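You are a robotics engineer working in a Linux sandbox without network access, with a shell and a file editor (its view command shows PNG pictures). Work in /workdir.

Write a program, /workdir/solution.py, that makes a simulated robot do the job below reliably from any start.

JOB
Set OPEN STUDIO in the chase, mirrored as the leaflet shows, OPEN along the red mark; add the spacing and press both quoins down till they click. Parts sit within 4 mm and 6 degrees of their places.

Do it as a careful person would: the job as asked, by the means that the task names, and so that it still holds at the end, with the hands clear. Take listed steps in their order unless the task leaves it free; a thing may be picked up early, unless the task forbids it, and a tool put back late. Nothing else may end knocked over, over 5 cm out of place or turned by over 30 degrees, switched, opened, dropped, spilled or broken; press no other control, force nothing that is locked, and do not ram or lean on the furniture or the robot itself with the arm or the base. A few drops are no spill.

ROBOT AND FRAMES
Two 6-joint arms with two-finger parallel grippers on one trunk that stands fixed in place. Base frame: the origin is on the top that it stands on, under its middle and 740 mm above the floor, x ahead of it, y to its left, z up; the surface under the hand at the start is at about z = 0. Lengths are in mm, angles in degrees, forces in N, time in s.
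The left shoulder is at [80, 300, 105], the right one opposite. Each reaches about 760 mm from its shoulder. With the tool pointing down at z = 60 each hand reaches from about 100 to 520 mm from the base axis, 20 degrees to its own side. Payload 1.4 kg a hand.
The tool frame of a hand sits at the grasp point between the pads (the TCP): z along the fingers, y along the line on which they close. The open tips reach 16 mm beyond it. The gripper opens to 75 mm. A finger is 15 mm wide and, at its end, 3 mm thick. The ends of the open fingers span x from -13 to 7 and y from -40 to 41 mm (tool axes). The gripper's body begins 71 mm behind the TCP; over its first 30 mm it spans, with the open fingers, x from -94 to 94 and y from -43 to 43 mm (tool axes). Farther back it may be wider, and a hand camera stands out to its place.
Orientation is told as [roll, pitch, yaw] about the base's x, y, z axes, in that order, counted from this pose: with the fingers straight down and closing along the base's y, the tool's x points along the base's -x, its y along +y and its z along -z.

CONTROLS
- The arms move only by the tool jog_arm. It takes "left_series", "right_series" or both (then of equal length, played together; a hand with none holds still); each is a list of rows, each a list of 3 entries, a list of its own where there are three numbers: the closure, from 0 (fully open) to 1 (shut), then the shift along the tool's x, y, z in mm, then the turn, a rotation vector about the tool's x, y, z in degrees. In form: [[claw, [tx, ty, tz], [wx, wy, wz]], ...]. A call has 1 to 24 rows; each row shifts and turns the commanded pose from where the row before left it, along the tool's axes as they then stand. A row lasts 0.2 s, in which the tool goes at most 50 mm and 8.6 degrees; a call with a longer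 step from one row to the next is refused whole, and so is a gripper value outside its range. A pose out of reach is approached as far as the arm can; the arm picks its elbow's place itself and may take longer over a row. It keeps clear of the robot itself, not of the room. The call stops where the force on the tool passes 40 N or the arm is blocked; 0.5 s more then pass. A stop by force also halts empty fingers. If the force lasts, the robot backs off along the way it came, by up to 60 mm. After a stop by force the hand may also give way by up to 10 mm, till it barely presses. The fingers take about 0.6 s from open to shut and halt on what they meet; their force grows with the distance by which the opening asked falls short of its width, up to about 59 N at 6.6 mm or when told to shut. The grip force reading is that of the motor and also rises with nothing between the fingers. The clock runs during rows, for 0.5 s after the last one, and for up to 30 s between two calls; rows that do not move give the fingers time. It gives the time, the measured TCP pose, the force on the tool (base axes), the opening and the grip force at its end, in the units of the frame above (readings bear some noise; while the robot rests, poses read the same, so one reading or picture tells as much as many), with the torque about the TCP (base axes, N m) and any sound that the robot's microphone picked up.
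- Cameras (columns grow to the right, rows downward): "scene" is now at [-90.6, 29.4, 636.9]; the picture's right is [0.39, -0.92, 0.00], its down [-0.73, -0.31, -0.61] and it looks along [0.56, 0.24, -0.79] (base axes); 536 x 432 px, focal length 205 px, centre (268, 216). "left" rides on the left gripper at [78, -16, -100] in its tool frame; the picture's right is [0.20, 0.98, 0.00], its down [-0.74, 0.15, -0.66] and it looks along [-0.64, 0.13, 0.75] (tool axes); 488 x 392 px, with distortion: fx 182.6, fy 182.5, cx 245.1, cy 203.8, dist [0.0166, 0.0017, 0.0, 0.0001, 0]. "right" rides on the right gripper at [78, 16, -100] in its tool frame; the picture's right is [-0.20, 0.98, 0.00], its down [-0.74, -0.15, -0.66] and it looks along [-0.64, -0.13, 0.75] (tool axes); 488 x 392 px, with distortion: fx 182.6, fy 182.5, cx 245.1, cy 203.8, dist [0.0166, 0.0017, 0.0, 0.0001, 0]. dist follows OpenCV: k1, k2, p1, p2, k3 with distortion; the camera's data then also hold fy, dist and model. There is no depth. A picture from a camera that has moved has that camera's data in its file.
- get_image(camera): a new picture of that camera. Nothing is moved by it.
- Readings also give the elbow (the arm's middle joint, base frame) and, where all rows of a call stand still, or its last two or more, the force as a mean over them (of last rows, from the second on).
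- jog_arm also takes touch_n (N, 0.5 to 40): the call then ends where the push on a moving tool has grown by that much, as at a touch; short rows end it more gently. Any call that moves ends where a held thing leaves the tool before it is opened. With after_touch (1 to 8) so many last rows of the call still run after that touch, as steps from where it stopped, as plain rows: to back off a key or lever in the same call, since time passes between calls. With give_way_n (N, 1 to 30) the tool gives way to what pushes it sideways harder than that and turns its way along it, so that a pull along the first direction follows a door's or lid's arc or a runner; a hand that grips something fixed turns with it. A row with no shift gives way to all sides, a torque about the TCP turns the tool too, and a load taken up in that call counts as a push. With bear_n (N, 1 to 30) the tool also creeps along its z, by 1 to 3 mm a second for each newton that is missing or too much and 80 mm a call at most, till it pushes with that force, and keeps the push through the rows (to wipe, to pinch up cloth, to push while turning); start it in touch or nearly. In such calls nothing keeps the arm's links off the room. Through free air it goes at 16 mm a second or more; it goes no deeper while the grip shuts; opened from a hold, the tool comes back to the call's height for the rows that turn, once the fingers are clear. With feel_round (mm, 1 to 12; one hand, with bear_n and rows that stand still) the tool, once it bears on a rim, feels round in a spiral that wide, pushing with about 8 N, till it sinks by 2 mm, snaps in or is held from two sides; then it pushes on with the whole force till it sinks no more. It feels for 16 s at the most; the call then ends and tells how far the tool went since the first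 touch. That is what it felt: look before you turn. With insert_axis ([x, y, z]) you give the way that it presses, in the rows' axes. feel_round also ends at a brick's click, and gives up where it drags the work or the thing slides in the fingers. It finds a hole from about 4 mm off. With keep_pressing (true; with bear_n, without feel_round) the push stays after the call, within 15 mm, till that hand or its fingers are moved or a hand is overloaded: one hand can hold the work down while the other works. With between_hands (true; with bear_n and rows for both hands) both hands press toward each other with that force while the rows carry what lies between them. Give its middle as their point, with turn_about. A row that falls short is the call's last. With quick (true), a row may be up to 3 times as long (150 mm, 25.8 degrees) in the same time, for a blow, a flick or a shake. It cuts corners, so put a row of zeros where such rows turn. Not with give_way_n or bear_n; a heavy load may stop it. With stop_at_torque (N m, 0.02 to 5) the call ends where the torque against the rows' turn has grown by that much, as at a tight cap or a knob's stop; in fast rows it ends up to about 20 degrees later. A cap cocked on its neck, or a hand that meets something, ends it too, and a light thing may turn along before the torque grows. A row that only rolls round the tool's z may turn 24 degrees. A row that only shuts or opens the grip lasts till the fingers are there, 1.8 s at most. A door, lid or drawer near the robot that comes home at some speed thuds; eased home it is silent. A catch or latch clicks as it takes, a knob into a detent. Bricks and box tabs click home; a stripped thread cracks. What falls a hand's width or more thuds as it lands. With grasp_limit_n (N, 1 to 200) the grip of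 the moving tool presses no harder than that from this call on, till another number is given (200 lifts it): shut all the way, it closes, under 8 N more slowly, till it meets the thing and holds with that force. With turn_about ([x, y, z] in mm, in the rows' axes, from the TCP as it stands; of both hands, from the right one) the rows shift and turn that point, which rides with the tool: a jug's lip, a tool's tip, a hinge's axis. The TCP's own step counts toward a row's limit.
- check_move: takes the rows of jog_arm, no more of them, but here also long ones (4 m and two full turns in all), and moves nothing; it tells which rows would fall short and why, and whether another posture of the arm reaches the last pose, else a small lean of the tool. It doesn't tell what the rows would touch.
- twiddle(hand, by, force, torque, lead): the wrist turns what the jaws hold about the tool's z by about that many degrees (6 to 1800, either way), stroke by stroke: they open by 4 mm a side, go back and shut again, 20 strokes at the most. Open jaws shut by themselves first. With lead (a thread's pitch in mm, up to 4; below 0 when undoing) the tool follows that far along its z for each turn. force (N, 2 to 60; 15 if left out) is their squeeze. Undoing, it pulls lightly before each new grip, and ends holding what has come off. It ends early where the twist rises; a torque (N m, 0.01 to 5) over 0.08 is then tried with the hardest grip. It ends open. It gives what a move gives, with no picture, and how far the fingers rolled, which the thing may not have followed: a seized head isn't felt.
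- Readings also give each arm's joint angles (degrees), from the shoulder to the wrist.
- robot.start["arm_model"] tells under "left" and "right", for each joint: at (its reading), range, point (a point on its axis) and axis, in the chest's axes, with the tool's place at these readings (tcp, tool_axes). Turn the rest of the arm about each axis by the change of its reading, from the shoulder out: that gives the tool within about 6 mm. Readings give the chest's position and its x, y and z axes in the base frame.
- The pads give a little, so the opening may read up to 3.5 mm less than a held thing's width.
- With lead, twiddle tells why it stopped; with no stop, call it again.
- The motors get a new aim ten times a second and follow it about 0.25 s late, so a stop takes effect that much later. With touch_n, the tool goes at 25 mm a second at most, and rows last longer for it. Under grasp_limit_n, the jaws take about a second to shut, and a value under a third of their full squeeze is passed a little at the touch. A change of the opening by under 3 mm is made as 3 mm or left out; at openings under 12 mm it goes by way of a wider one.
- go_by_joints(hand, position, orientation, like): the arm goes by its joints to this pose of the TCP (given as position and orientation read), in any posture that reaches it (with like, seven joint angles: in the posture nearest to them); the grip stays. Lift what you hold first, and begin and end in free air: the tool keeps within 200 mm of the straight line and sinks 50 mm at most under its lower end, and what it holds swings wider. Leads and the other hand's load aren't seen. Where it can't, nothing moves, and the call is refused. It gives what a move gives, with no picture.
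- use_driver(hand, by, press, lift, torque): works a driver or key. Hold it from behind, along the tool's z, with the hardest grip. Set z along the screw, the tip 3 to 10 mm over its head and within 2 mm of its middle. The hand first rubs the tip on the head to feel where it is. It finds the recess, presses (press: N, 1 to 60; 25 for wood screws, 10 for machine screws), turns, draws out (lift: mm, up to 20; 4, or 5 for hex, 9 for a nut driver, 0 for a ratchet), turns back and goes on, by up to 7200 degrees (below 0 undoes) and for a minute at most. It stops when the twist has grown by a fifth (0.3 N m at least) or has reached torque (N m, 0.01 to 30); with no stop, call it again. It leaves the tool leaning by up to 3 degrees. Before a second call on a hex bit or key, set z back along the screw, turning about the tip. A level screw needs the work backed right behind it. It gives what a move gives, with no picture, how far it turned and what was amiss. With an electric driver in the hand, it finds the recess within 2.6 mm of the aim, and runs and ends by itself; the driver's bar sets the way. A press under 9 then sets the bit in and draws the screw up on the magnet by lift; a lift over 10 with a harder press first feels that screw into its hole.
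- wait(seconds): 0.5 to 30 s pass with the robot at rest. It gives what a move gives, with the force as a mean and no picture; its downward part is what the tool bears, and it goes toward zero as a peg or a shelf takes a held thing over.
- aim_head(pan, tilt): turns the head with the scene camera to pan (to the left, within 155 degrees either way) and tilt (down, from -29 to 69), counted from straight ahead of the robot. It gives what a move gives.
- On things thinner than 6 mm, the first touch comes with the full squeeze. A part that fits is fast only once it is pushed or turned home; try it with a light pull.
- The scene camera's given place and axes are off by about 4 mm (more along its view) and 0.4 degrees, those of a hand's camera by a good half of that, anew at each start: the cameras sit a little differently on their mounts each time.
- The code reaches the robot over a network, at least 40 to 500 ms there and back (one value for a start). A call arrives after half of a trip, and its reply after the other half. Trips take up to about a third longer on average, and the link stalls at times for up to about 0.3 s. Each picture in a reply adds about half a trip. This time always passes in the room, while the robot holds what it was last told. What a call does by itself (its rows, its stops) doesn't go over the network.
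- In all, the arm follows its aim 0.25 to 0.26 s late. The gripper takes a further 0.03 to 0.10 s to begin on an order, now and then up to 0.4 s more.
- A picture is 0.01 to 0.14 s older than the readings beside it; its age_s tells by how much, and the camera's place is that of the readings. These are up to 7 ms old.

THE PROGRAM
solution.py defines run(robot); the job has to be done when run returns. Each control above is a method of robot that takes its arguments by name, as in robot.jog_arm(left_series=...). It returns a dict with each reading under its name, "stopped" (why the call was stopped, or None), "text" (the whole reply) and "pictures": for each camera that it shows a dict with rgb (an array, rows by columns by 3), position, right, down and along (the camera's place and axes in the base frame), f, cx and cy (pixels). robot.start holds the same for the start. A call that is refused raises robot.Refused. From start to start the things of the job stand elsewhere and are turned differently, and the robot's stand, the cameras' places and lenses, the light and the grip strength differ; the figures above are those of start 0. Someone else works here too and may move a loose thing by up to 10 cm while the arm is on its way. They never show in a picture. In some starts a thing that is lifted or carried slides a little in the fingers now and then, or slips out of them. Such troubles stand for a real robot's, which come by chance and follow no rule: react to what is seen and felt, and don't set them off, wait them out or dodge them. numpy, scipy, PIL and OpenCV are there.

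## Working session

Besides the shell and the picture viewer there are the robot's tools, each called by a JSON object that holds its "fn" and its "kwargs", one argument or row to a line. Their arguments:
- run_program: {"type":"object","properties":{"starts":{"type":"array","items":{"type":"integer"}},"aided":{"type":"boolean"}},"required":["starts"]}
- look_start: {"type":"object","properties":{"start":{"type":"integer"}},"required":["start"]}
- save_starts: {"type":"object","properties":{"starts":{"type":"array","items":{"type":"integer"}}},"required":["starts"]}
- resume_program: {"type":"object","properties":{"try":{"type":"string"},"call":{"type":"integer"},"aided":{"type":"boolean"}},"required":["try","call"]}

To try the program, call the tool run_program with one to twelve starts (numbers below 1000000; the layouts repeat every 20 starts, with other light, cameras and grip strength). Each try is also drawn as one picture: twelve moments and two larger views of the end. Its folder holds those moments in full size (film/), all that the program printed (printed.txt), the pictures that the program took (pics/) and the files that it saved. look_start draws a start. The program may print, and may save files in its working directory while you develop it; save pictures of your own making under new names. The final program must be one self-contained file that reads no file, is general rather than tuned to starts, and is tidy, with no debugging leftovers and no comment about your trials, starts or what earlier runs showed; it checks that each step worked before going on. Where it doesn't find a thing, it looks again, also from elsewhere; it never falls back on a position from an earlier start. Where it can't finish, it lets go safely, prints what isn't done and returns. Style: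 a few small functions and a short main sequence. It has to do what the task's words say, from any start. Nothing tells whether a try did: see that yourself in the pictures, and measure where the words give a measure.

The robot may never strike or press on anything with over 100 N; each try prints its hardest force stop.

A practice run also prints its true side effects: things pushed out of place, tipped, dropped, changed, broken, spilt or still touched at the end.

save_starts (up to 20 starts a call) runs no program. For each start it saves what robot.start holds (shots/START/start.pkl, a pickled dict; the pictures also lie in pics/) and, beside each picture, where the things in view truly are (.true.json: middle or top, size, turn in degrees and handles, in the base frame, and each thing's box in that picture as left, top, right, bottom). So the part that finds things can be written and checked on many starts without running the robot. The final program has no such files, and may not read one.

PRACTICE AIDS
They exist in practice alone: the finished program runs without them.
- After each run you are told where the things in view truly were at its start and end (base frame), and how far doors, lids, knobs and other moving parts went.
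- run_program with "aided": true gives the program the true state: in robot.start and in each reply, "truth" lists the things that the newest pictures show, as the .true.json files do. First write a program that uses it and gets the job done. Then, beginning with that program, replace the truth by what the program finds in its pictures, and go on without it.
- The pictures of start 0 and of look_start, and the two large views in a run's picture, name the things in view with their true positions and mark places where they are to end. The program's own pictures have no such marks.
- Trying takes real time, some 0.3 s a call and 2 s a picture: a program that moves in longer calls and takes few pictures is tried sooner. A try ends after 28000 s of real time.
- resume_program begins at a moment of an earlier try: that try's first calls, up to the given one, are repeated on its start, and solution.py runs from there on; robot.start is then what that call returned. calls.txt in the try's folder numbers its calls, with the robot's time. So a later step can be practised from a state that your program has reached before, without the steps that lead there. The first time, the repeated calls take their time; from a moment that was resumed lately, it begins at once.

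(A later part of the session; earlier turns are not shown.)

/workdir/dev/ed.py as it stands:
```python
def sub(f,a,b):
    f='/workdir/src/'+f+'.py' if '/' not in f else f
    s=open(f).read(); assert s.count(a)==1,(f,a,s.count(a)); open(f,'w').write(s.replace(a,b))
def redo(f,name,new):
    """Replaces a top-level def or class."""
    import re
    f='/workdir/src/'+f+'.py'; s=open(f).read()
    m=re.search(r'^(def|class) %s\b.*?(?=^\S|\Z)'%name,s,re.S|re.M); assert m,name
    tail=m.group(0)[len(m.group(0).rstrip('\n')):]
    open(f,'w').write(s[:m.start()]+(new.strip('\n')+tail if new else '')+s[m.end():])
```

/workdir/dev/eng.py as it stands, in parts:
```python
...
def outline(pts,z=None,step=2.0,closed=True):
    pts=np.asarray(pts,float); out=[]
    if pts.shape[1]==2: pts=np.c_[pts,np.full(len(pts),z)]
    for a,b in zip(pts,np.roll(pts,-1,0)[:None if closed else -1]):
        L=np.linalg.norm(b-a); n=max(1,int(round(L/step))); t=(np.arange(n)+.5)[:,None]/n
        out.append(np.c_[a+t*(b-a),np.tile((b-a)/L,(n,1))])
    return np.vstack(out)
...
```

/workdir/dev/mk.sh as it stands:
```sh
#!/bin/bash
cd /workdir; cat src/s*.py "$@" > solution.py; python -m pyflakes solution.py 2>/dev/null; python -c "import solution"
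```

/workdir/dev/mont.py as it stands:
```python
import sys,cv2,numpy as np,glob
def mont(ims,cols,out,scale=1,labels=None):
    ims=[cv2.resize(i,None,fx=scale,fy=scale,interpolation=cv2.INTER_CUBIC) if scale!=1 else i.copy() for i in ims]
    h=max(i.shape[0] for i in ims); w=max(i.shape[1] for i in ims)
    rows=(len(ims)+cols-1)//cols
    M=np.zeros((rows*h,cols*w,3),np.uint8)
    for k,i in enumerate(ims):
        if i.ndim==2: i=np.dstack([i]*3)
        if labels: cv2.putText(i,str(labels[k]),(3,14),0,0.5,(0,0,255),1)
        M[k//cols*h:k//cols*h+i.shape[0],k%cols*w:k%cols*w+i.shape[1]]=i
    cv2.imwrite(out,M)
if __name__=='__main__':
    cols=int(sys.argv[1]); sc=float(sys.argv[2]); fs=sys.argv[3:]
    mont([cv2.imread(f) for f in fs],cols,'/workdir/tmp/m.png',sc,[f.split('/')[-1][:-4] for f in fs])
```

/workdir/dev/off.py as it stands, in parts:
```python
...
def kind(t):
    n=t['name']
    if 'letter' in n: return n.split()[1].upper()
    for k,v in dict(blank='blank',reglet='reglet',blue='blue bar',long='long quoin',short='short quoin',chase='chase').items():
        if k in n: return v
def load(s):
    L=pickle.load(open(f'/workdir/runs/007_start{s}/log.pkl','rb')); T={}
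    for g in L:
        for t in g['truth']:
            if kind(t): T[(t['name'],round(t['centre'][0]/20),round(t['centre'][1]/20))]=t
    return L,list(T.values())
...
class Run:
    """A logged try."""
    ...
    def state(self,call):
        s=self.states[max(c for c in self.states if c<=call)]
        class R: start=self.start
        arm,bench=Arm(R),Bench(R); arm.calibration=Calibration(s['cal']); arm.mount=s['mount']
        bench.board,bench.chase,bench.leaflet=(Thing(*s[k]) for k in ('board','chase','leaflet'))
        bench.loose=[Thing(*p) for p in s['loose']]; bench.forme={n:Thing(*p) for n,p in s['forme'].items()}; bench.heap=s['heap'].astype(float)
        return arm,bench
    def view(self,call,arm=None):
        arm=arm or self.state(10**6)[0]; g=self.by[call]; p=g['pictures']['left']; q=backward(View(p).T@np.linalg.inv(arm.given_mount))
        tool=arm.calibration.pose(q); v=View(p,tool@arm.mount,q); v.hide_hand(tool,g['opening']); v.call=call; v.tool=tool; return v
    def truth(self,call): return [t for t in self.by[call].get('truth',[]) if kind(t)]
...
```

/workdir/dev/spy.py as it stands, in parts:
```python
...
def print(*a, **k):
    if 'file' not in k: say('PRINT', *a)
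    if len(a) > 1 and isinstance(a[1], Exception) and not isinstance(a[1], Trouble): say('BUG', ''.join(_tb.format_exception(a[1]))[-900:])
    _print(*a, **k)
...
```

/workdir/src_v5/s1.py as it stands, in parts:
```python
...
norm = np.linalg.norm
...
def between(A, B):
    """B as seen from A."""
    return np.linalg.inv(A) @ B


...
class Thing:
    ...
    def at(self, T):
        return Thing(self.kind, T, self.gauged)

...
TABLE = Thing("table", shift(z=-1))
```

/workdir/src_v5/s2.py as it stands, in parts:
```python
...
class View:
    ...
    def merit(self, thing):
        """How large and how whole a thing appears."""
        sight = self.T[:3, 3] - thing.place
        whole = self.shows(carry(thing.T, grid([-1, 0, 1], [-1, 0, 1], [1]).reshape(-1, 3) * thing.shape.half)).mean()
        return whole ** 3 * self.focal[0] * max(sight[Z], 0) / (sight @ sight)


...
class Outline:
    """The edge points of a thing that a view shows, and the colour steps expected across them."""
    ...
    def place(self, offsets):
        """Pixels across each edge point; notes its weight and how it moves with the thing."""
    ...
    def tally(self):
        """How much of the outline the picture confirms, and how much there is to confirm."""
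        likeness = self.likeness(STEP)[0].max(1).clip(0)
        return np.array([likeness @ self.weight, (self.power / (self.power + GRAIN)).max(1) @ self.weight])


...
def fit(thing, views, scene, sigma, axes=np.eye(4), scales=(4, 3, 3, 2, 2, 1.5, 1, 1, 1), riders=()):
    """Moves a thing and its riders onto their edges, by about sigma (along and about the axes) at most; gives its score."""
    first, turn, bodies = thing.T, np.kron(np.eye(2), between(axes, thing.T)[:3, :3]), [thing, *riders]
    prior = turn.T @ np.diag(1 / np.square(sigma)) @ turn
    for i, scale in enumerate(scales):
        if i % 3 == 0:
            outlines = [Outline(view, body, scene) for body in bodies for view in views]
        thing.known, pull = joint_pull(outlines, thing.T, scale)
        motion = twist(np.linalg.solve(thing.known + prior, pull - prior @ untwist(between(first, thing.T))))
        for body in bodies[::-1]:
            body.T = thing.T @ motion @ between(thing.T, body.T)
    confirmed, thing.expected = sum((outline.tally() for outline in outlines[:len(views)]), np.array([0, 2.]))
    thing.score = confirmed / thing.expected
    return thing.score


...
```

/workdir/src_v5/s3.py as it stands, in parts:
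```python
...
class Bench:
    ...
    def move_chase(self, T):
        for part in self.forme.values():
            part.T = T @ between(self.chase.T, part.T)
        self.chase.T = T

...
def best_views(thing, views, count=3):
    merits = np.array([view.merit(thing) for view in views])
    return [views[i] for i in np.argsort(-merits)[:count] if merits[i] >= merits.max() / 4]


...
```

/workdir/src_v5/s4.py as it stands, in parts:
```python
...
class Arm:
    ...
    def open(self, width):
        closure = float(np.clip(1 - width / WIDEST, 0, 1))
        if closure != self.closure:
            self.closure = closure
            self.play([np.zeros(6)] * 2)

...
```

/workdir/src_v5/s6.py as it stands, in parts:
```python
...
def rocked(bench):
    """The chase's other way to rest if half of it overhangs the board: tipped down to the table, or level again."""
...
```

```bash
cd /workdir; cat > tmp/r4.py <<'E'
exec(open('dev/off.py').read())
def tal(things,v,scene): return sum((Outline(v,t,scene).tally() for t in things),np.array([0,2.]))
def job(name):
    R=Run(name); rows=[]
    for c in R.by:
        if c<150 or 'left' not in R.by[c]['pictures'] or 'opening' not in R.by[c]: continue
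        ch=[t for t in R.truth(c) if kind(t)=='chase']
        if not ch and not name.startswith('025'): continue
        arm,bench=R.state(c); v=R.view(c,arm)
        if norm(v.tool[:2,3]-bench.chase.place[:2])>130 or v.merit(bench.chase)<.08: continue
        tt=ch[0].get('tilt',0) if ch else -1
        hyp=[bench.chase.T,*rocked(bench)]
        if len(hyp)<2: continue
        hyp.sort(key=tilt); res=[]
        for table,ride in (0,0),(1,0),(1,1):
            for T in hyp:
                chase=bench.chase.at(T); forme=[p.at(T@between(bench.chase.T,p.T)) for p in bench.forme.values()]
                scene=[*bench.loose,*forme,chase,bench.board]+[TABLE]*table
                s=fit(chase,[v],scene,(4,4,.06,.03,.03,3),riders=forme if ride else ())
                res.append(s)
                if ride:
                    t=tal([chase]+forme,v,scene); res.append(t[0]/t[1])
        rows.append([c,len(bench.forme),R.by[c]['opening'],tt]+res)
    return name,np.array(rows)
with Pool(2) as p: out=dict(p.map(job,['023_start29','019_start9','023_start39','025_start69','019_start19','025_start59']))
pickle.dump(out,open('tmp/r4.pkl','wb'))
np.set_printoptions(precision=2,threshold=10**6)
for n in '023_start29','025_start69':
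    r=out[n]; print(n)
    for x in r: print('%5d n%2d o%2.0f t%2d  A %.2f %+.2f  B %.2f %+.2f  C %.2f %+.2f  J %.2f %+.2f'%(*x[:4],max(x[4:6]),x[5]-x[4],max(x[6:8]),x[7]-x[6],max(x[8],x[10]),x[10]-x[8],max(x[9],x[11]),x[11]-x[9]))
E
time python tmp/r4.py
```

```text
023_start29
  275 n 0 o41 t 0  A 0.78 -0.13  B 0.80 -0.12  C 0.80 -0.12  J 0.80 -0.12
  288 n 1 o46 t 0  A 0.76 -0.10  B 0.83 -0.13  C 0.83 -0.15  J 0.82 -0.12
  366 n 1 o41 t 0  A 0.79 -0.16  B 0.79 -0.16  C 0.79 -0.19  J 0.74 -0.21
  378 n 2 o46 t 0  A 0.78 -0.13  B 0.83 -0.20  C 0.83 -0.30  J 0.80 -0.23
  488 n 3 o42 t 0  A 0.76 -0.10  B 0.74 -0.10  C 0.76 -0.10  J 0.72 -0.17
  500 n 4 o46 t 0  A 0.77 -0.09  B 0.76 -0.09  C 0.75 -0.08  J 0.71 -0.21
  549 n 4 o42 t 0  A 0.74 -0.14  B 0.73 -0.14  C 0.72 -0.19  J 0.69 -0.29
  562 n 5 o46 t 0  A 0.80 -0.13  B 0.79 -0.13  C 0.78 -0.17  J 0.74 -0.27
  654 n 5 o41 t 0  A 0.65 -0.15  B 0.69 -0.16  C 0.69 -0.21  J 0.53 -0.17
  666 n 6 o46 t 0  A 0.70 -0.13  B 0.74 -0.15  C 0.74 -0.30  J 0.74 -0.22
  738 n 6 o75 t 6  A 0.56 +0.06  B 0.69 +0.09  C 0.67 +0.08  J 0.39 +0.02
  781 n 6 o75 t 6  A 0.56 +0.05  B 0.66 +0.07  C 0.66 +0.06  J 0.38 +0.02
  815 n 6 o75 t 6  A 0.66 +0.08  B 0.83 +0.08  C 0.83 +0.21  J 0.81 +0.24
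  861 n 6 o12 t 6  A 0.68 +0.01  B 0.79 +0.01  C 0.72 +0.04  J 0.68 +0.20
  871 n 7 o16 t 6  A 0.73 +0.02  B 0.84 +0.03  C 0.84 +0.25  J 0.79 +0.28
  886 n 7 o75 t 6  A 0.54 -0.01  B 0.77 +0.09  C 0.73 +0.24  J 0.78 +0.20
  907 n 7 o41 t 6  A 0.62 +0.14  B 0.77 +0.18  C 0.77 +0.33  J 0.75 +0.30
  917 n 8 o46 t 6  A 0.55 +0.13  B 0.74 +0.16  C 0.74 +0.34  J 0.74 +0.28
  971 n 8 o41 t 6  A 0.56 +0.10  B 0.70 +0.12  C 0.68 +0.33  J 0.67 +0.25
  987 n 9 o46 t 6  A 0.59 +0.13  B 0.75 +0.13  C 0.73 +0.31  J 0.74 +0.24
 1039 n 9 o41 t 6  A 0.59 +0.17  B 0.71 +0.11  C 0.67 +0.19  J 0.66 +0.22
 1052 n10 o46 t 6  A 0.60 +0.19  B 0.74 +0.13  C 0.73 +0.31  J 0.76 +0.23
 1173 n10 o41 t 6  A 0.58 +0.11  B 0.73 +0.07  C 0.69 +0.21  J 0.63 +0.15
 1187 n11 o46 t 6  A 0.61 +0.12  B 0.74 +0.07  C 0.70 +0.29  J 0.75 +0.18
 1301 n11 o41 t 6  A 0.68 -0.03  B 0.79 -0.05  C 0.72 +0.40  J 0.69 +0.16
 1366 n11 o41 t 6  A 0.63 +0.06  B 0.73 +0.01  C 0.70 +0.34  J 0.70 +0.18
 1375 n12 o46 t 6  A 0.68 +0.07  B 0.78 +0.02  C 0.76 +0.42  J 0.69 +0.14
 1421 n12 o41 t 6  A 0.63 +0.11  B 0.68 +0.10  C 0.68 +0.10  J 0.55 +0.14
 1432 n13 o46 t 6  A 0.63 +0.10  B 0.69 +0.08  C 0.69 +0.14  J 0.72 +0.22
 1495 n13 o75 t 6  A 0.59 +0.20  B 0.79 +0.21  C 0.68 +0.17  J 0.51 +0.09
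 1548 n13 o74 t 6  A 0.58 +0.18  B 0.79 +0.19  C 0.69 +0.17  J 0.52 +0.09
 1622 n13 o75 t 6  A 0.59 +0.20  B 0.79 +0.22  C 0.79 +0.41  J 0.77 +0.25
 1648 n13 o75 t 6  A 0.47 -0.00  B 0.62 +0.05  C 0.68 +0.26  J 0.73 +0.17
 1660 n13 o75 t 6  A 0.60 +0.17  B 0.79 +0.19  C 0.80 +0.52  J 0.77 +0.20
 1702 n13 o75 t 6  A 0.60 +0.20  B 0.79 +0.22  C 0.78 +0.43  J 0.80 +0.21
 1768 n13 o75 t 6  A 0.60 +0.17  B 0.79 +0.19  C 0.78 +0.43  J 0.80 +0.20
 1832 n13 o75 t 6  A 0.60 +0.20  B 0.79 +0.23  C 0.81 +0.47  J 0.80 +0.23
 1859 n13 o75 t 6  A 0.68 +0.04  B 0.77 +0.06  C 0.70 +0.01  J 0.76 +0.10
 1874 n13 o75 t 6  A 0.62 +0.06  B 0.76 +0.13  C 0.72 +0.43  J 0.76 +0.14
 1877 n13 o75 t 6  A 0.56 +0.06  B 0.71 +0.06  C 0.72 +0.32  J 0.77 +0.16
 1934 n13 o16 t 6  A 0.52 +0.18  B 0.72 +0.30  C 0.51 +0.29  J 0.68 +0.24
 1960 n14 o75 t 6  A 0.56 +0.12  B 0.77 +0.33  C 0.70 +0.25  J 0.63 +0.11
 1975 n14 o75 t 6  A 0.56 +0.16  B 0.78 +0.29  C 0.70 +0.26  J 0.63 +0.09
 1996 n14 o74 t 6  A 0.55 +0.13  B 0.75 +0.23  C 0.76 +0.31  J 0.61 +0.07
 1999 n14 o74 t 6  A 0.57 +0.10  B 0.77 +0.15  C 0.77 +0.55  J 0.79 +0.23
 2015 n14 o75 t 6  A 0.57 +0.15  B 0.79 +0.27  C 0.78 +0.28  J 0.79 +0.16
 2031 n14 o75 t 6  A 0.57 +0.17  B 0.79 +0.29  C 0.79 +0.30  J 0.79 +0.17
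 2047 n14 o75 t 6  A 0.56 +0.15  B 0.79 +0.28  C 0.80 +0.32  J 0.78 +0.18
 2096 n14 o15 t 6  A 0.56 +0.15  B 0.77 +0.29  C 0.60 +0.35  J 0.70 +0.21
 2107 n15 o20 t 6  A 0.53 +0.09  B 0.73 +0.16  C 0.59 +0.33  J 0.73 +0.19
 2121 n15 o75 t 6  A 0.54 +0.07  B 0.80 +0.16  C 0.79 +0.51  J 0.79 +0.19
 2280 n15 o15 t 6  A 0.55 +0.03  B 0.67 +0.05  C 0.70 +0.17  J 0.70 +0.12
 2290 n16 o20 t 6  A 0.59 +0.09  B 0.72 +0.14  C 0.71 +0.19  J 0.75 +0.15
 2305 n16 o75 t 6  A 0.48 +0.05  B 0.79 +0.12  C 0.80 +0.60  J 0.79 +0.21
025_start69
  260 n 0 o41 t-1  A 0.79 -0.08  B 0.84 -0.08  C 0.84 -0.08  J 0.84 -0.08
  275 n 1 o46 t-1  A 0.77 -0.06  B 0.87 -0.09  C 0.87 -0.12  J 0.87 -0.09
  359 n 1 o41 t-1  A 0.80 -0.12  B 0.84 -0.11  C 0.84 -0.14  J 0.75 -0.12
  371 n 2 o46 t-1  A 0.79 -0.11  B 0.87 -0.15  C 0.87 -0.26  J 0.84 -0.19
  424 n 2 o41 t-1  A 0.81 -0.23  B 0.91 -0.27  C 0.91 -0.35  J 0.86 -0.36
  436 n 3 o46 t-1  A 0.80 -0.25  B 0.91 -0.30  C 0.91 -0.48  J 0.83 -0.33
  542 n 3 o41 t-1  A 0.70 -0.07  B 0.75 -0.08  C 0.76 -0.09  J 0.59 -0.06
  555 n 4 o46 t-1  A 0.73 -0.06  B 0.81 -0.08  C 0.81 -0.24  J 0.81 -0.20
  631 n 4 o75 t-1  A 0.72 -0.05  B 0.81 -0.05  C 0.80 -0.10  J 0.81 -0.15
  634 n 4 o75 t-1  A 0.69 -0.14  B 0.79 -0.15  C 0.78 -0.23  J 0.75 -0.17
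  654 n 4 o75 t-1  A 0.66 -0.04  B 0.77 -0.06  C 0.77 -0.11  J 0.78 -0.22
  776 n 4 o41 t-1  A 0.69 -0.08  B 0.74 -0.08  C 0.75 -0.10  J 0.54 -0.07
  786 n 5 o46 t-1  A 0.75 -0.07  B 0.82 -0.07  C 0.81 -0.20  J 0.79 -0.17
  877 n 5 o41 t-1  A 0.71 -0.17  B 0.75 -0.18  C 0.76 -0.23  J 0.60 -0.14
  887 n 6 o46 t-1  A 0.74 -0.16  B 0.79 -0.17  C 0.78 -0.26  J 0.78 -0.20
  950 n 6 o75 t-1  A 0.66 -0.11  B 0.79 -0.15  C 0.79 -0.31  J 0.82 -0.23
 1001 n 6 o12 t-1  A 0.68 -0.13  B 0.81 -0.14  C 0.73 -0.10  J 0.72 -0.16
 1014 n 7 o17 t-1  A 0.72 -0.18  B 0.87 -0.18  C 0.85 -0.50  J 0.84 -0.25
 1031 n 7 o75 t-1  A 0.69 -0.06  B 0.83 -0.11  C 0.85 -0.45  J 0.70 -0.27
 1045 n 7 o75 t-1  A 0.70 -0.05  B 0.85 -0.05  C 0.83 +0.13  J 0.58 +0.13
 1059 n 7 o75 t-1  A 0.66 +0.08  B 0.82 +0.13  C 0.81 +0.33  J 0.82 +0.27
 1073 n 7 o41 t-1  A 0.62 +0.18  B 0.80 +0.24  C 0.82 +0.50  J 0.83 +0.34
 1084 n 8 o46 t-1  A 0.57 +0.12  B 0.76 +0.10  C 0.71 +0.38  J 0.78 +0.24
 1160 n 8 o41 t-1  A 0.62 +0.07  B 0.77 +0.00  C 0.76 +0.40  J 0.74 +0.23
 1176 n 9 o46 t-1  A 0.64 +0.05  B 0.83 -0.02  C 0.82 +0.31  J 0.82 +0.24
 1230 n 9 o42 t-1  A 0.62 +0.06  B 0.81 +0.07  C 0.80 +0.31  J 0.83 +0.16
 1244 n10 o47 t-1  A 0.66 -0.03  B 0.81 -0.06  C 0.78 -0.53  J 0.77 -0.14
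 1351 n10 o41 t-1  A 0.58 -0.12  B 0.76 -0.11  C 0.73 -0.26  J 0.67 -0.12
 1365 n11 o46 t-1  A 0.58 -0.12  B 0.76 -0.11  C 0.75 -0.34  J 0.79 -0.12
 1409 n11 o12 t-1  A 0.66 -0.16  B 0.69 -0.21  C 0.71 -0.24  J 0.70 -0.16
 1422 n12 o17 t-1  A 0.73 -0.27  B 0.76 -0.33  C 0.76 -0.33  J 0.67 -0.19
 1440 n12 o75 t-1  A 0.68 -0.17  B 0.78 -0.17  C 0.73 -0.26  J 0.61 -0.10
 1486 n12 o41 t-1  A 0.67 -0.09  B 0.73 -0.10  C 0.74 -0.21  J 0.57 -0.15
 1497 n13 o46 t-1  A 0.66 -0.08  B 0.72 -0.07  C 0.73 -0.10  J 0.71 -0.18
 1573 n13 o75 t-1  A 0.68 -0.04  B 0.74 -0.07  C 0.80 -0.43  J 0.47 -0.08
 1601 n13 o75 t-1  A 0.57 -0.15  B 0.78 -0.25  C 0.78 -0.54  J 0.85 -0.23
 1619 n13 o16 t-1  A 0.52 -0.19  B 0.73 -0.23  C 0.55 -0.29  J 0.74 -0.20
 1658 n13 o75 t-1  A 0.69 -0.03  B 0.79 -0.04  C 0.65 -0.16  J 0.85 -0.08
 1661 n13 o75 t-1  A 0.55 -0.15  B 0.68 -0.17  C 0.72 -0.41  J 0.80 -0.15
 1679 n13 o75 t-1  A 0.60 -0.09  B 0.80 -0.15  C 0.82 -0.68  J 0.87 -0.24
 1702 n13 o16 t-1  A 0.48 -0.15  B 0.67 -0.21  C 0.63 -0.36  J 0.76 -0.21
 1713 n14 o21 t-1  A 0.49 -0.23  B 0.72 -0.24  C 0.69 -0.42  J 0.82 -0.23
 1729 n14 o75 t-1  A 0.61 -0.16  B 0.78 -0.15  C 0.78 -0.65  J 0.78 -0.25
 1745 n14 o75 t-1  A 0.48 -0.20  B 0.70 -0.22  C 0.70 -0.45  J 0.71 -0.20
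 1762 n14 o75 t-1  A 0.47 -0.14  B 0.69 -0.22  C 0.71 -0.44  J 0.73 -0.19
 1765 n14 o75 t-1  A 0.58 -0.07  B 0.79 -0.12  C 0.81 -0.65  J 0.86 -0.22
 1781 n14 o15 t-1  A 0.44 -0.05  B 0.72 -0.26  C 0.68 -0.35  J 0.79 -0.21
 1795 n15 o20 t-1  A 0.45 -0.10  B 0.73 -0.44  C 0.68 -0.31  J 0.82 -0.21
 1810 n15 o75 t-1  A 0.66 -0.07  B 0.69 -0.10  C 0.70 -0.38  J 0.78 -0.20
 2146 n15 o15 t-1  A 0.64 -0.08  B 0.67 -0.10  C 0.67 -0.14  J 0.74 -0.14
 2164 n16 o20 t-1  A 0.67 -0.14  B 0.70 -0.20  C 0.70 -0.20  J 0.80 -0.16
 2180 n16 o75 t-1  A 0.50 +0.03  B 0.76 -0.02  C 0.76 -0.63  J 0.81 -0.22
 2183 n16 o75 t-1  A 0.49 +0.02  B 0.75 -0.03  C 0.78 -0.63  J 0.81 -0.20
 2186 n16 o75 t-1  A 0.45 -0.15  B 0.68 -0.02  C 0.80 -0.54  J 0.79 -0.21
 2209 n16 o75 t-1  A 0.64 -0.02  B 0.75 -0.02  C 0.74 -0.10  J 0.84 -0.06
 2212 n16 o75 t-1  A 0.52 -0.17  B 0.70 -0.20  C 0.70 -0.38  J 0.76 -0.15
 2230 n16 o75 t-1  A 0.40 +0.08  B 0.67 -0.01  C 0.54 +0.23  J 0.72 +0.13
 2233 n16 o75 t-1  A 0.48 +0.07  B 0.80 +0.13  C 0.76 +0.61  J 0.75 +0.18
 2236 n16 o75 t-1  A 0.54 -0.27  B 0.79 -0.15  C 0.57 -0.17  J 0.63 -0.01
 2239 n16 o75 t-1  A 0.47 -0.23  B 0.77 -0.12  C 0.79 -0.61  J 0.80 -0.24
real	1m57.162s
user	3m32.763s
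sys	0m0.595s
```

```bash
cd /workdir; python - <<'E'
import pickle,numpy as np
out=pickle.load(open('tmp/r4.pkl','rb'))
for n,r in out.items():
    if n.startswith('025_start69'): continue
    t=np.where((r[:,3]>3)|(r[:,3]<0),1,-1)
    print(n,len(r),'tilts',sorted(set(r[:,3])))
    for k,(a,b) in dict(A=(4,5),B=(6,7),C=(8,10),J=(9,11)).items():
        d=(r[:,b]-r[:,a])*t; own=np.where(t>0,r[:,b],r[:,a])
        print('  ',k,'wrong',(d<0).sum(),'weak',(d<.04).sum(),'min %.2f med %.2f'%(d.min(),np.median(d)),'own min %.2f'%own.min(), [int(c) for c in r[d<0,0]])
E
```

```text
023_start29 54 tilts [np.float64(0.0), np.float64(6.0)]
   A wrong 3 weak 7 min -0.03 med 0.12 own min 0.47 [886, 1301, 1648]
   B wrong 1 weak 5 min -0.05 med 0.13 own min 0.62 [1301]
   C wrong 0 weak 1 min 0.01 med 0.28 own min 0.51 []
   J wrong 0 weak 2 min 0.02 med 0.19 own min 0.38 []
019_start9 55 tilts [np.float64(0.0), np.float64(6.0)]
   A wrong 4 weak 11 min -0.04 med 0.09 own min 0.39 [1100, 1616, 2016, 2040]
   B wrong 2 weak 3 min -0.02 med 0.12 own min 0.67 [1100, 1616]
   C wrong 1 weak 3 min -0.01 med 0.21 own min 0.43 [1100]
   J wrong 1 weak 1 min -0.03 med 0.14 own min 0.54 [1100]
023_start39 38 tilts [np.float64(5.0)]
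   A wrong 0 weak 3 min 0.00 med 0.11 own min 0.48 []
   B wrong 0 weak 0 min 0.06 med 0.14 own min 0.59 []
   C wrong 0 weak 0 min 0.13 med 0.31 own min 0.59 []
   J wrong 0 weak 0 min 0.06 med 0.15 own min 0.49 []
019_start19 56 tilts [np.float64(5.0)]
   A wrong 1 weak 9 min -0.01 med 0.12 own min 0.43 [1585]
   B wrong 0 weak 6 min 0.00 med 0.15 own min 0.51 []
   C wrong 2 weak 2 min -0.03 med 0.30 own min 0.56 [1081, 1632]
   J wrong 0 weak 2 min 0.04 med 0.16 own min 0.49 []
025_start59 46 tilts [np.float64(-1.0)]
   A wrong 0 weak 7 min 0.00 med 0.08 own min 0.51 []
   B wrong 2 weak 6 min -0.01 med 0.10 own min 0.51 [698, 712]
   C wrong 0 weak 1 min 0.03 med 0.23 own min 0.52 []
   J wrong 0 weak 2 min 0.03 med 0.11 own min 0.39 []
```

```bash
cd /workdir; python - <<'E'
exec(open('dev/ed.py').read())
redo('s6','sight_chase','''
def fit_chase(bench, T, views, held, with_forme):
    """The chase as the views show it near a pose, if asked with the help of the set parts."""
    chase, forme = bench.chase.at(T), [part.at(T @ between(bench.chase.T, part.T)) for part in bench.forme.values()]
    fit(chase, best_views(bench.chase, views), [*held, *bench.loose, *forme, chase, bench.board, TABLE], (4, 4, .06, .03, .03, 3),
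        riders=forme if with_forme else ())
    return chase


def sight_chase(bench, views, *held):
    """Whether the views show the chase; they then correct its place.

    The set parts help to tell whether it has rocked, and where it is when a held part hides some of it.
    """
    T = bench.chase.T
    for other in rocked(bench):
        if fit_chase(bench, other, views, held, True).score > fit_chase(bench, T, views, held, True).score + .04:
            T = other
    chase = fit_chase(bench, T, views, held, bool(held))
    if chase.score > .4:
        bench.move_chase(chase.T)
    return chase.score > .4
''')
E
cat > tmp/r5.py <<'E'
exec(open('dev/off.py').read())
def job(name):
    R=Run(name); rows=[]
    for c in R.by:
        if c<150 or 'opening' not in R.by[c] or R.by[c]['opening']>44: continue
        arm,bench=R.state(c); v=R.view(c,arm)
        if norm(v.tool[:2,3]-bench.chase.place[:2])>110 or len(bench.forme)<6: continue
        T0=bench.chase.T
        chase=fit_chase(bench,T0,[v],(),True)
        forme=[p.at(chase.T@between(T0,p.T)) for p in bench.forme.values()]
        t=sum((Outline(v,t,[*forme,chase,bench.board,TABLE]).tally() for t in [chase]+forme),np.array([0,2.]))
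        rows.append((round(chase.score,2),round(t[0]/t[1],2),name,c,len(forme),round(chase.expected)))
    return rows
names=[d.split('/')[1] for d in sorted(glob.glob('runs/02[345]_*/log.pkl'))]
with Pool(2) as p: rows=sum(p.map(job,names),[])
rows.sort(); print(len(rows),np.percentile([r[0] for r in rows],[1,5,25,50])*100)
for r in rows[:20]: print(*r)
E
time python tmp/r5.py
```

```text
458 [49. 55. 67. 76.]
0.36 0.52 023_start29 1366 11 260
0.42 0.67 023_start16 1195 13 207
0.44 0.64 023_start13 1533 13 272
0.46 0.69 025_start53 1591 13 224
0.49 0.68 023_start13 1640 14 281
0.49 0.71 023_start16 1241 14 277
0.5 0.73 024_start28 1081 14 263
0.51 0.68 023_start29 1934 13 272
0.51 0.73 024_start28 1008 13 240
0.51 0.77 025_start40 1125 14 324
0.52 0.72 023_start29 1944 14 216
0.52 0.75 025_start59 1707 15 221
0.52 0.79 024_start33 1475 14 250
0.53 0.65 023_start13 1070 8 298
0.53 0.7 025_start55 1697 14 288
0.53 0.73 025_start52 903 13 233
0.53 0.76 025_start21 938 13 258
0.53 0.77 024_start33 1427 13 245
0.54 0.45 025_start59 1056 12 281
0.54 0.47 025_start52 627 11 239
real	1m24.867s
user	2m20.960s
sys	0m2.634s
```

```bash
cd /workdir; python - <<'E'
exec(open('dev/ed.py').read())
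sub('s2','''    confirmed, thing.expected = sum((outline.tally() for outline in outlines[:len(views)]), np.array([0, 2.]))
    thing.score = confirmed / thing.expected
''','''    tallies = [outline.tally() for outline in outlines]
    confirmed, expected = np.transpose([sum(some, np.array([0, 2.])) for some in (tallies[:len(views)], tallies)])
    thing.score, thing.expected = np.mean(confirmed / expected), expected[0]
''')
sub('s2','''    """Moves a thing and its riders onto their edges, by about sigma (along and about the axes) at most; gives its score."""''',
'''    """Moves a thing and its riders onto their edges, by about sigma (along and about the axes) at most.

    Gives its score: the share of its outline that the views confirm, averaged with that of the whole group.
    """''')
E
python - <<'E'
import pickle,numpy as np
out=pickle.load(open('/workdir/tmp/r4.pkl','rb'))
for n,r in out.items():
    if n.startswith('025_start69'): continue
    t=np.where((r[:,3]>3)|(r[:,3]<0),1,-1); d=(r[:,10]+r[:,11]-r[:,8]-r[:,9])/2*t
    print(n,'wrong',(d<0).sum(),'weak',(d<.04).sum(),'min %.2f'%d.min())
E
python tmp/r5.py | head -8; dev/mk.sh dev/spy.py
```

```text
023_start29 wrong 0 weak 0 min 0.04
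019_start9 wrong 1 weak 1 min -0.02
023_start39 wrong 0 weak 0 min 0.11
019_start19 wrong 0 weak 1 min 0.01
025_start59 wrong 0 weak 0 min 0.06
458 [54. 62. 71. 76.]
0.44 0.52 023_start29 1366 11 260
0.49 0.45 025_start59 1056 12 281
0.51 0.47 025_start52 627 11 239
0.52 0.48 025_start52 637 12 239
0.54 0.64 023_start13 1533 13 272
0.54 0.67 023_start16 1195 13 207
0.57 0.43 025_start46 439 6 140
```

{"fn": "run_program", "kwargs": {
  "starts": [89,109,129,79,47,48,56,58],
  "aided": false
}}

```text
start 89: the program ran to its end; ended at 2432 s after 2288 calls; force stops 0; side effects: none; picture: runs/027_start89/film.png
truly, at the start (base frame, mm): type chase middle [272.0, 274.0, 17.0], turned 47.0 degrees; blank spacing block middle [358.0, 432.0, 9.0], turned 170.0 degrees; letter o block middle [410.0, 47.0, 21.0], turned 158.0 degrees; letter p block middle [564.0, 355.0, 21.0], turned 78.0 degrees; letter e block middle [390.0, 359.0, 21.0], turned -135.0 degrees; letter n block middle [187.0, -128.0, 17.0], turned 4.0 degrees; blank spacing block middle [465.0, 355.0, 18.0], turned -6.0 degrees; letter s block middle [516.0, 404.0, 21.0], turned -20.0 degrees; letter t block middle [299.0, -54.0, 21.0], turned 133.0 degrees; letter u block middle [523.0, 306.0, 21.0], turned -85.0 degrees; letter d block middle [464.0, 455.0, 21.0], turned -169.0 degrees; letter i block middle [601.0, 281.0, 21.0], turned 97.0 degrees; letter o block middle [436.0, 405.0, 21.0], turned -135.0 degrees; pale wooden reglet middle [151.0, -48.0, 18.0], turned 34.0 degrees; blue furniture bar middle [180.0, 47.0, 18.0], turned -135.0 degrees; long quoin middle [149.0, 77.0, 20.0], turned -135.0 degrees
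truly, at the end (base frame, mm): type chase middle [271.0, 276.0, 17.0], turned 48.0 degrees; blank spacing block middle [288.0, 362.0, 22.0], turned -132.0 degrees; letter o block middle [243.0, 231.0, 25.0], turned -132.0 degrees; letter p block middle [252.0, 322.0, 25.0], turned 48.0 degrees; letter e block middle [235.0, 304.0, 25.0], turned 48.0 degrees; letter n block middle [217.0, 283.0, 25.0], turned -132.0 degrees; blank spacing block middle [199.0, 264.0, 22.0], turned 48.0 degrees; letter s block middle [326.0, 323.0, 25.0], turned 48.0 degrees; letter t block middle [309.0, 304.0, 25.0], turned 48.0 degrees; letter u block middle [291.0, 284.0, 25.0], turned 48.0 degrees; letter d block middle [272.0, 263.0, 25.0], turned 48.0 degrees; letter i block middle [258.0, 247.0, 25.0], turned 48.0 degrees; letter o block middle [271.0, 343.0, 25.0], turned -132.0 degrees; pale wooden reglet middle [263.0, 294.0, 22.0], turned -132.0 degrees; blue furniture bar middle [305.0, 256.0, 22.0], turned -132.0 degrees; long quoin middle [319.0, 243.0, 24.0], turned 48.0 degrees
Setback: the blank is not where it was
Setback: the arm was stopped: stopped in row 4 (left hand): the held thing left the tool; the commanded pose is now the measured one
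Setback: the fingers missed the N
The forme is set and locked.

start 109: the simulator could not run this start; take another

start 129: the simulator could not run this start; take another

start 79: the program ran to its end; ended at 1546 s after 1826 calls; force stops 0; side effects: none; picture: runs/027_start79/film.png
truly, at the start (base frame, mm): type chase middle [261.0, 280.0, 16.0], turned -44.0 degrees; blank spacing block middle [487.0, 354.0, 18.0], turned -135.0 degrees; letter o block middle [356.0, 12.0, 21.0], turned 164.0 degrees; letter p block middle [614.0, 386.0, 19.0], turned 114.0 degrees; letter e block middle [390.0, 359.0, 21.0], turned -135.0 degrees; letter n block middle [188.0, -74.0, 21.0], turned 11.0 degrees; blank spacing block middle [362.0, 452.0, 9.0], turned -122.0 degrees; letter s block middle [441.0, 308.0, 21.0], turned -135.0 degrees; letter t block middle [252.0, -19.0, 21.0], turned -135.0 degrees; letter u block middle [414.0, 199.0, 21.0], turned -96.0 degrees; letter d block middle [310.0, 423.0, 12.0], turned -141.0 degrees; letter i block middle [528.0, 312.0, 21.0], turned -96.0 degrees; letter o block middle [555.0, 453.0, 18.0], turned 8.0 degrees; pale wooden reglet middle [262.0, -69.0, 18.0], turned 45.0 degrees; blue furniture bar middle [180.0, 47.0, 18.0], turned -135.0 degrees; long quoin middle [149.0, 77.0, 20.0], turned -135.0 degrees
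truly, at the end (base frame, mm): type chase middle [261.0, 281.0, 16.0], turned -44.0 degrees; blank spacing block middle [251.0, 354.0, 16.0], turned 136.0 degrees; letter o block middle [327.0, 280.0, 28.0], turned 136.0 degrees; letter p block middle [307.0, 300.0, 25.0], turned -44.0 degrees; letter e block middle [288.0, 317.0, 23.0], turned -44.0 degrees; letter n block middle [269.0, 337.0, 21.0], turned 136.0 degrees; blank spacing block middle [345.0, 263.0, 27.0], turned 136.0 degrees; letter s block middle [305.0, 225.0, 30.0], turned 136.0 degrees; letter t block middle [287.0, 243.0, 28.0], turned -44.0 degrees; letter u block middle [267.0, 261.0, 25.0], turned -44.0 degrees; letter d block middle [247.0, 281.0, 23.0], turned -44.0 degrees; letter i block middle [232.0, 296.0, 21.0], turned -44.0 degrees; letter o block middle [216.0, 310.0, 20.0], turned -44.0 degrees; pale wooden reglet middle [279.0, 289.0, 22.0], turned -44.0 degrees; blue furniture bar middle [239.0, 247.0, 22.0], turned 136.0 degrees; long quoin middle [226.0, 235.0, 24.0], turned -44.0 degrees
The forme is set and locked.

start 47: the program ran to its end; ended at 1978 s after 1376 calls; force stops 0; side effects: none; picture: runs/027_start47/film.png
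truly, at the start (base frame, mm): type chase middle [332.0, 205.0, 17.0], turned -135.0 degrees; blank spacing block middle [487.0, 354.0, 18.0], turned -135.0 degrees; letter o block middle [441.0, 99.0, 21.0], turned 89.0 degrees; letter p block middle [511.0, 303.0, 21.0], turned -36.0 degrees; letter e block middle [355.0, 451.0, 12.0], turned 49.0 degrees; letter n block middle [237.0, -59.0, 21.0], turned -70.0 degrees; blank spacing block middle [510.0, 550.0, 9.0], turned -143.0 degrees; letter s block middle [381.0, 347.0, 21.0], turned -125.0 degrees; letter t block middle [383.0, 39.0, 21.0], turned 165.0 degrees; letter u block middle [655.0, 318.0, 21.0], turned -74.0 degrees; letter d block middle [533.0, 400.0, 21.0], turned -135.0 degrees; letter i block middle [492.0, 257.0, 21.0], turned -135.0 degrees; letter o block middle [453.0, 402.0, 21.0], turned -33.0 degrees; pale wooden reglet middle [209.0, 17.0, 18.0], turned -135.0 degrees; blue furniture bar middle [180.0, 47.0, 18.0], turned -135.0 degrees; long quoin middle [149.0, 77.0, 20.0], turned -135.0 degrees
truly, at the end (base frame, mm): type chase middle [345.0, 208.0, 17.0], turned -137.0 degrees; blank spacing block middle [320.0, 124.0, 22.0], turned -137.0 degrees; letter o block middle [388.0, 264.0, 25.0], turned -137.0 degrees; letter p block middle [360.0, 160.0, 25.0], turned -138.0 degrees; letter e block middle [379.0, 179.0, 25.0], turned -138.0 degrees; letter n block middle [400.0, 198.0, 25.0], turned 43.0 degrees; blank spacing block middle [419.0, 216.0, 22.0], turned -138.0 degrees; letter s block middle [280.0, 171.0, 25.0], turned -137.0 degrees; letter t block middle [298.0, 189.0, 25.0], turned -137.0 degrees; letter u block middle [320.0, 206.0, 25.0], turned -137.0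 degrees; letter d block middle [339.0, 227.0, 25.0], turned -137.0 degrees; letter i block middle [365.0, 249.0, 24.0], turned 43.0 degrees; letter o block middle [339.0, 140.0, 25.0], turned 43.0 degrees; pale wooden reglet middle [358.0, 198.0, 22.0], turned 41.0 degrees; blue furniture bar middle [180.0, 47.0, 18.0], turned -135.0 degrees; long quoin middle [149.0, 77.0, 20.0], turned -135.0 degrees
Setback: the S is not where it was put
Setback: no room for the hand
Setback: the fingers missed the U
Setback: the D is not where it was put
Setback: the U is missing
Setback: the D is not where it was put
Setback: the I is missing
Setback: the I is missing
Not done: the reglet is not in its place; the S is not in its place; the T is not in its place; the U is not in its place; the D is not in its place; the I is not in its place; the O is not in its place; the blue bar is not in its place; the long quoin is not in its place; the short quoin is not in its place

start 48: the program ran to its end; ended at 1877 s after 1379 calls; force stops 0; side effects: none; picture: runs/027_start48/film.png
truly, at the start (base frame, mm): type chase middle [332.0, 205.0, 17.0], turned -135.0 degrees; blank spacing block middle [477.0, 348.0, 18.0], turned -19.0 degrees; letter o block middle [409.0, 45.0, 21.0], turned -121.0 degrees; letter p block middle [484.0, 238.0, 21.0], turned -147.0 degrees; letter e block middle [388.0, 434.0, 12.0], turned 64.0 degrees; letter n block middle [190.0, -133.0, 17.0], turned -69.0 degrees; blank spacing block middle [384.0, 347.0, 18.0], turned 33.0 degrees; letter s block middle [349.0, 465.0, 12.0], turned -37.0 degrees; letter t block middle [323.0, 28.0, 21.0], turned 77.0 degrees; letter u block middle [579.0, 370.0, 21.0], turned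 -13.0 degrees; letter d block middle [525.0, 407.0, 21.0], turned 29.0 degrees; letter i block middle [649.0, 297.0, 21.0], turned -165.0 degrees; letter o block middle [525.0, 583.0, 12.0], turned -2.0 degrees; pale wooden reglet middle [229.0, -30.0, 18.0], turned 97.0 degrees; blue furniture bar middle [180.0, 47.0, 18.0], turned -135.0 degrees; long quoin middle [149.0, 77.0, 20.0], turned -135.0 degrees
truly, at the end (base frame, mm): type chase middle [333.0, 205.0, 17.0], turned -135.0 degrees; blank spacing block middle [406.0, 214.0, 22.0], turned 45.0 degrees; letter o block middle [329.0, 137.0, 25.0], turned 45.0 degrees; letter p block middle [349.0, 157.0, 25.0], turned -135.0 degrees; letter e block middle [367.0, 175.0, 25.0], turned -135.0 degrees; letter n block middle [387.0, 195.0, 25.0], turned 45.0 degrees; blank spacing block middle [311.0, 119.0, 22.0], turned -135.0 degrees; letter s block middle [275.0, 160.0, 25.0], turned 45.0 degrees; letter t block middle [293.0, 178.0, 25.0], turned -135.0 degrees; letter u block middle [312.0, 198.0, 25.0], turned -135.0 degrees; letter d block middle [332.0, 218.0, 25.0], turned -135.0 degrees; letter i block middle [347.0, 232.0, 25.0], turned -135.0 degrees; letter o block middle [362.0, 248.0, 25.0], turned 45.0 degrees; pale wooden reglet middle [339.0, 186.0, 22.0], turned -135.0 degrees; blue furniture bar middle [299.0, 226.0, 22.0], turned 45.0 degrees; long quoin middle [286.0, 240.0, 24.0], turned 45.0 degrees
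Setback: the reglet is not where it was
Setback: the arm was stopped: stopped in row 4 (left hand): the held thing left the tool; the commanded pose is now the measured one
The forme is set and locked.

start 56: the program ran to its end; ended at 2214 s after 1791 calls; force stops 0; side effects: none; picture: runs/027_start56/film.png
truly, at the start (base frame, mm): type chase middle [306.0, 260.0, 17.0], turned 125.0 degrees; blank spacing block middle [459.0, 375.0, 18.0], turned 6.0 degrees; letter o block middle [418.0, 132.0, 21.0], turned 108.0 degrees; letter p block middle [629.0, 391.0, 16.0], turned 70.0 degrees; letter e block middle [500.0, 414.0, 21.0], turned 33.0 degrees; letter n block middle [260.0, -50.0, 21.0], turned -122.0 degrees; blank spacing block middle [540.0, 465.0, 15.0], turned -169.0 degrees; letter s block middle [441.0, 308.0, 21.0], turned -135.0 degrees; letter t block middle [363.0, 48.0, 21.0], turned -180.0 degrees; letter u block middle [564.0, 325.0, 21.0], turned 11.0 degrees; letter d block middle [341.0, 468.0, 12.0], turned -3.0 degrees; letter i block middle [492.0, 257.0, 21.0], turned -135.0 degrees; letter o block middle [401.0, 431.0, 16.0], turned 126.0 degrees; pale wooden reglet middle [163.0, -52.0, 18.0], turned -118.0 degrees; blue furniture bar middle [180.0, 47.0, 18.0], turned -135.0 degrees; long quoin middle [149.0, 77.0, 20.0], turned -135.0 degrees
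truly, at the end (base frame, mm): type chase middle [308.0, 259.0, 17.0], turned 124.0 degrees; blank spacing block middle [228.0, 296.0, 22.0], turned -56.0 degrees; letter o block middle [345.0, 221.0, 25.0], turned 124.0 degrees; letter p block middle [258.0, 252.0, 25.0], turned 124.0 degrees; letter e block middle [273.0, 231.0, 25.0], turned 124.0 degrees; letter n block middle [289.0, 207.0, 25.0], turned -56.0 degrees; blank spacing block middle [304.0, 186.0, 22.0], turned 124.0 degrees; letter s block middle [275.0, 324.0, 25.0], turned 124.0 degrees; letter t block middle [290.0, 303.0, 25.0], turned 124.0 degrees; letter u block middle [305.0, 281.0, 25.0], turned 124.0 degrees; letter d block middle [322.0, 256.0, 25.0], turned 124.0 degrees; letter i block middle [333.0, 239.0, 25.0], turned 124.0 degrees; letter o block middle [242.0, 275.0, 25.0], turned -56.0 degrees; pale wooden reglet middle [288.0, 256.0, 22.0], turned -56.0 degrees; blue furniture bar middle [336.0, 288.0, 22.0], turned -56.0 degrees; long quoin middle [351.0, 298.0, 24.0], turned -55.0 degrees
Setback: something is in the way
Setback: the fingers missed the long quoin
Setback: the long quoin does not click
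The forme is set and locked.

start 58: the program ran to its end; ended at 1726 s after 1313 calls; force stops 0; side effects: none; picture: runs/027_start58/film.png
truly, at the start (base frame, mm): type chase middle [332.0, 205.0, 17.0], turned -135.0 degrees; blank spacing block middle [487.0, 354.0, 18.0], turned -135.0 degrees; letter o block middle [359.0, 73.0, 21.0], turned -30.0 degrees; letter p block middle [628.0, 379.0, 18.0], turned 83.0 degrees; letter e block middle [391.0, 337.0, 21.0], turned -38.0 degrees; letter n block middle [244.0, -53.0, 21.0], turned -109.0 degrees; blank spacing block middle [495.0, 429.0, 18.0], turned -163.0 degrees; letter s block middle [441.0, 308.0, 21.0], turned -135.0 degrees; letter t block middle [441.0, 84.0, 21.0], turned 118.0 degrees; letter u block middle [579.0, 320.0, 21.0], turned -44.0 degrees; letter d block middle [508.0, 499.0, 18.0], turned 79.0 degrees; letter i block middle [646.0, 308.0, 21.0], turned 87.0 degrees; letter o block middle [358.0, 471.0, 12.0], turned 86.0 degrees; pale wooden reglet middle [227.0, -164.0, 9.0], turned -11.0 degrees; blue furniture bar middle [180.0, 47.0, 18.0], turned -135.0 degrees; long quoin middle [149.0, 77.0, 20.0], turned -135.0 degrees
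truly, at the end (base frame, mm): type chase middle [333.0, 204.0, 17.0], turned -135.0 degrees; blank spacing block middle [311.0, 119.0, 22.0], turned -135.0 degrees; letter o block middle [362.0, 247.0, 25.0], turned 45.0 degrees; letter p block middle [349.0, 157.0, 25.0], turned -135.0 degrees; letter e block middle [367.0, 175.0, 25.0], turned -135.0 degrees; letter n block middle [386.0, 194.0, 25.0], turned 45.0 degrees; blank spacing block middle [404.0, 212.0, 22.0], turned -135.0 degrees; letter s block middle [275.0, 160.0, 25.0], turned -135.0 degrees; letter t block middle [293.0, 178.0, 25.0], turned -135.0 degrees; letter u block middle [312.0, 197.0, 25.0], turned -135.0 degrees; letter d block middle [332.0, 218.0, 25.0], turned -135.0 degrees; letter i block middle [347.0, 232.0, 25.0], turned 45.0 degrees; letter o block middle [329.0, 137.0, 25.0], turned 45.0 degrees; pale wooden reglet middle [339.0, 186.0, 22.0], turned 45.0 degrees; blue furniture bar middle [299.0, 226.0, 22.0], turned 45.0 degrees; long quoin middle [286.0, 239.0, 24.0], turned 45.0 degrees
Setback: the S is not where it was put
The forme is set and locked.
```

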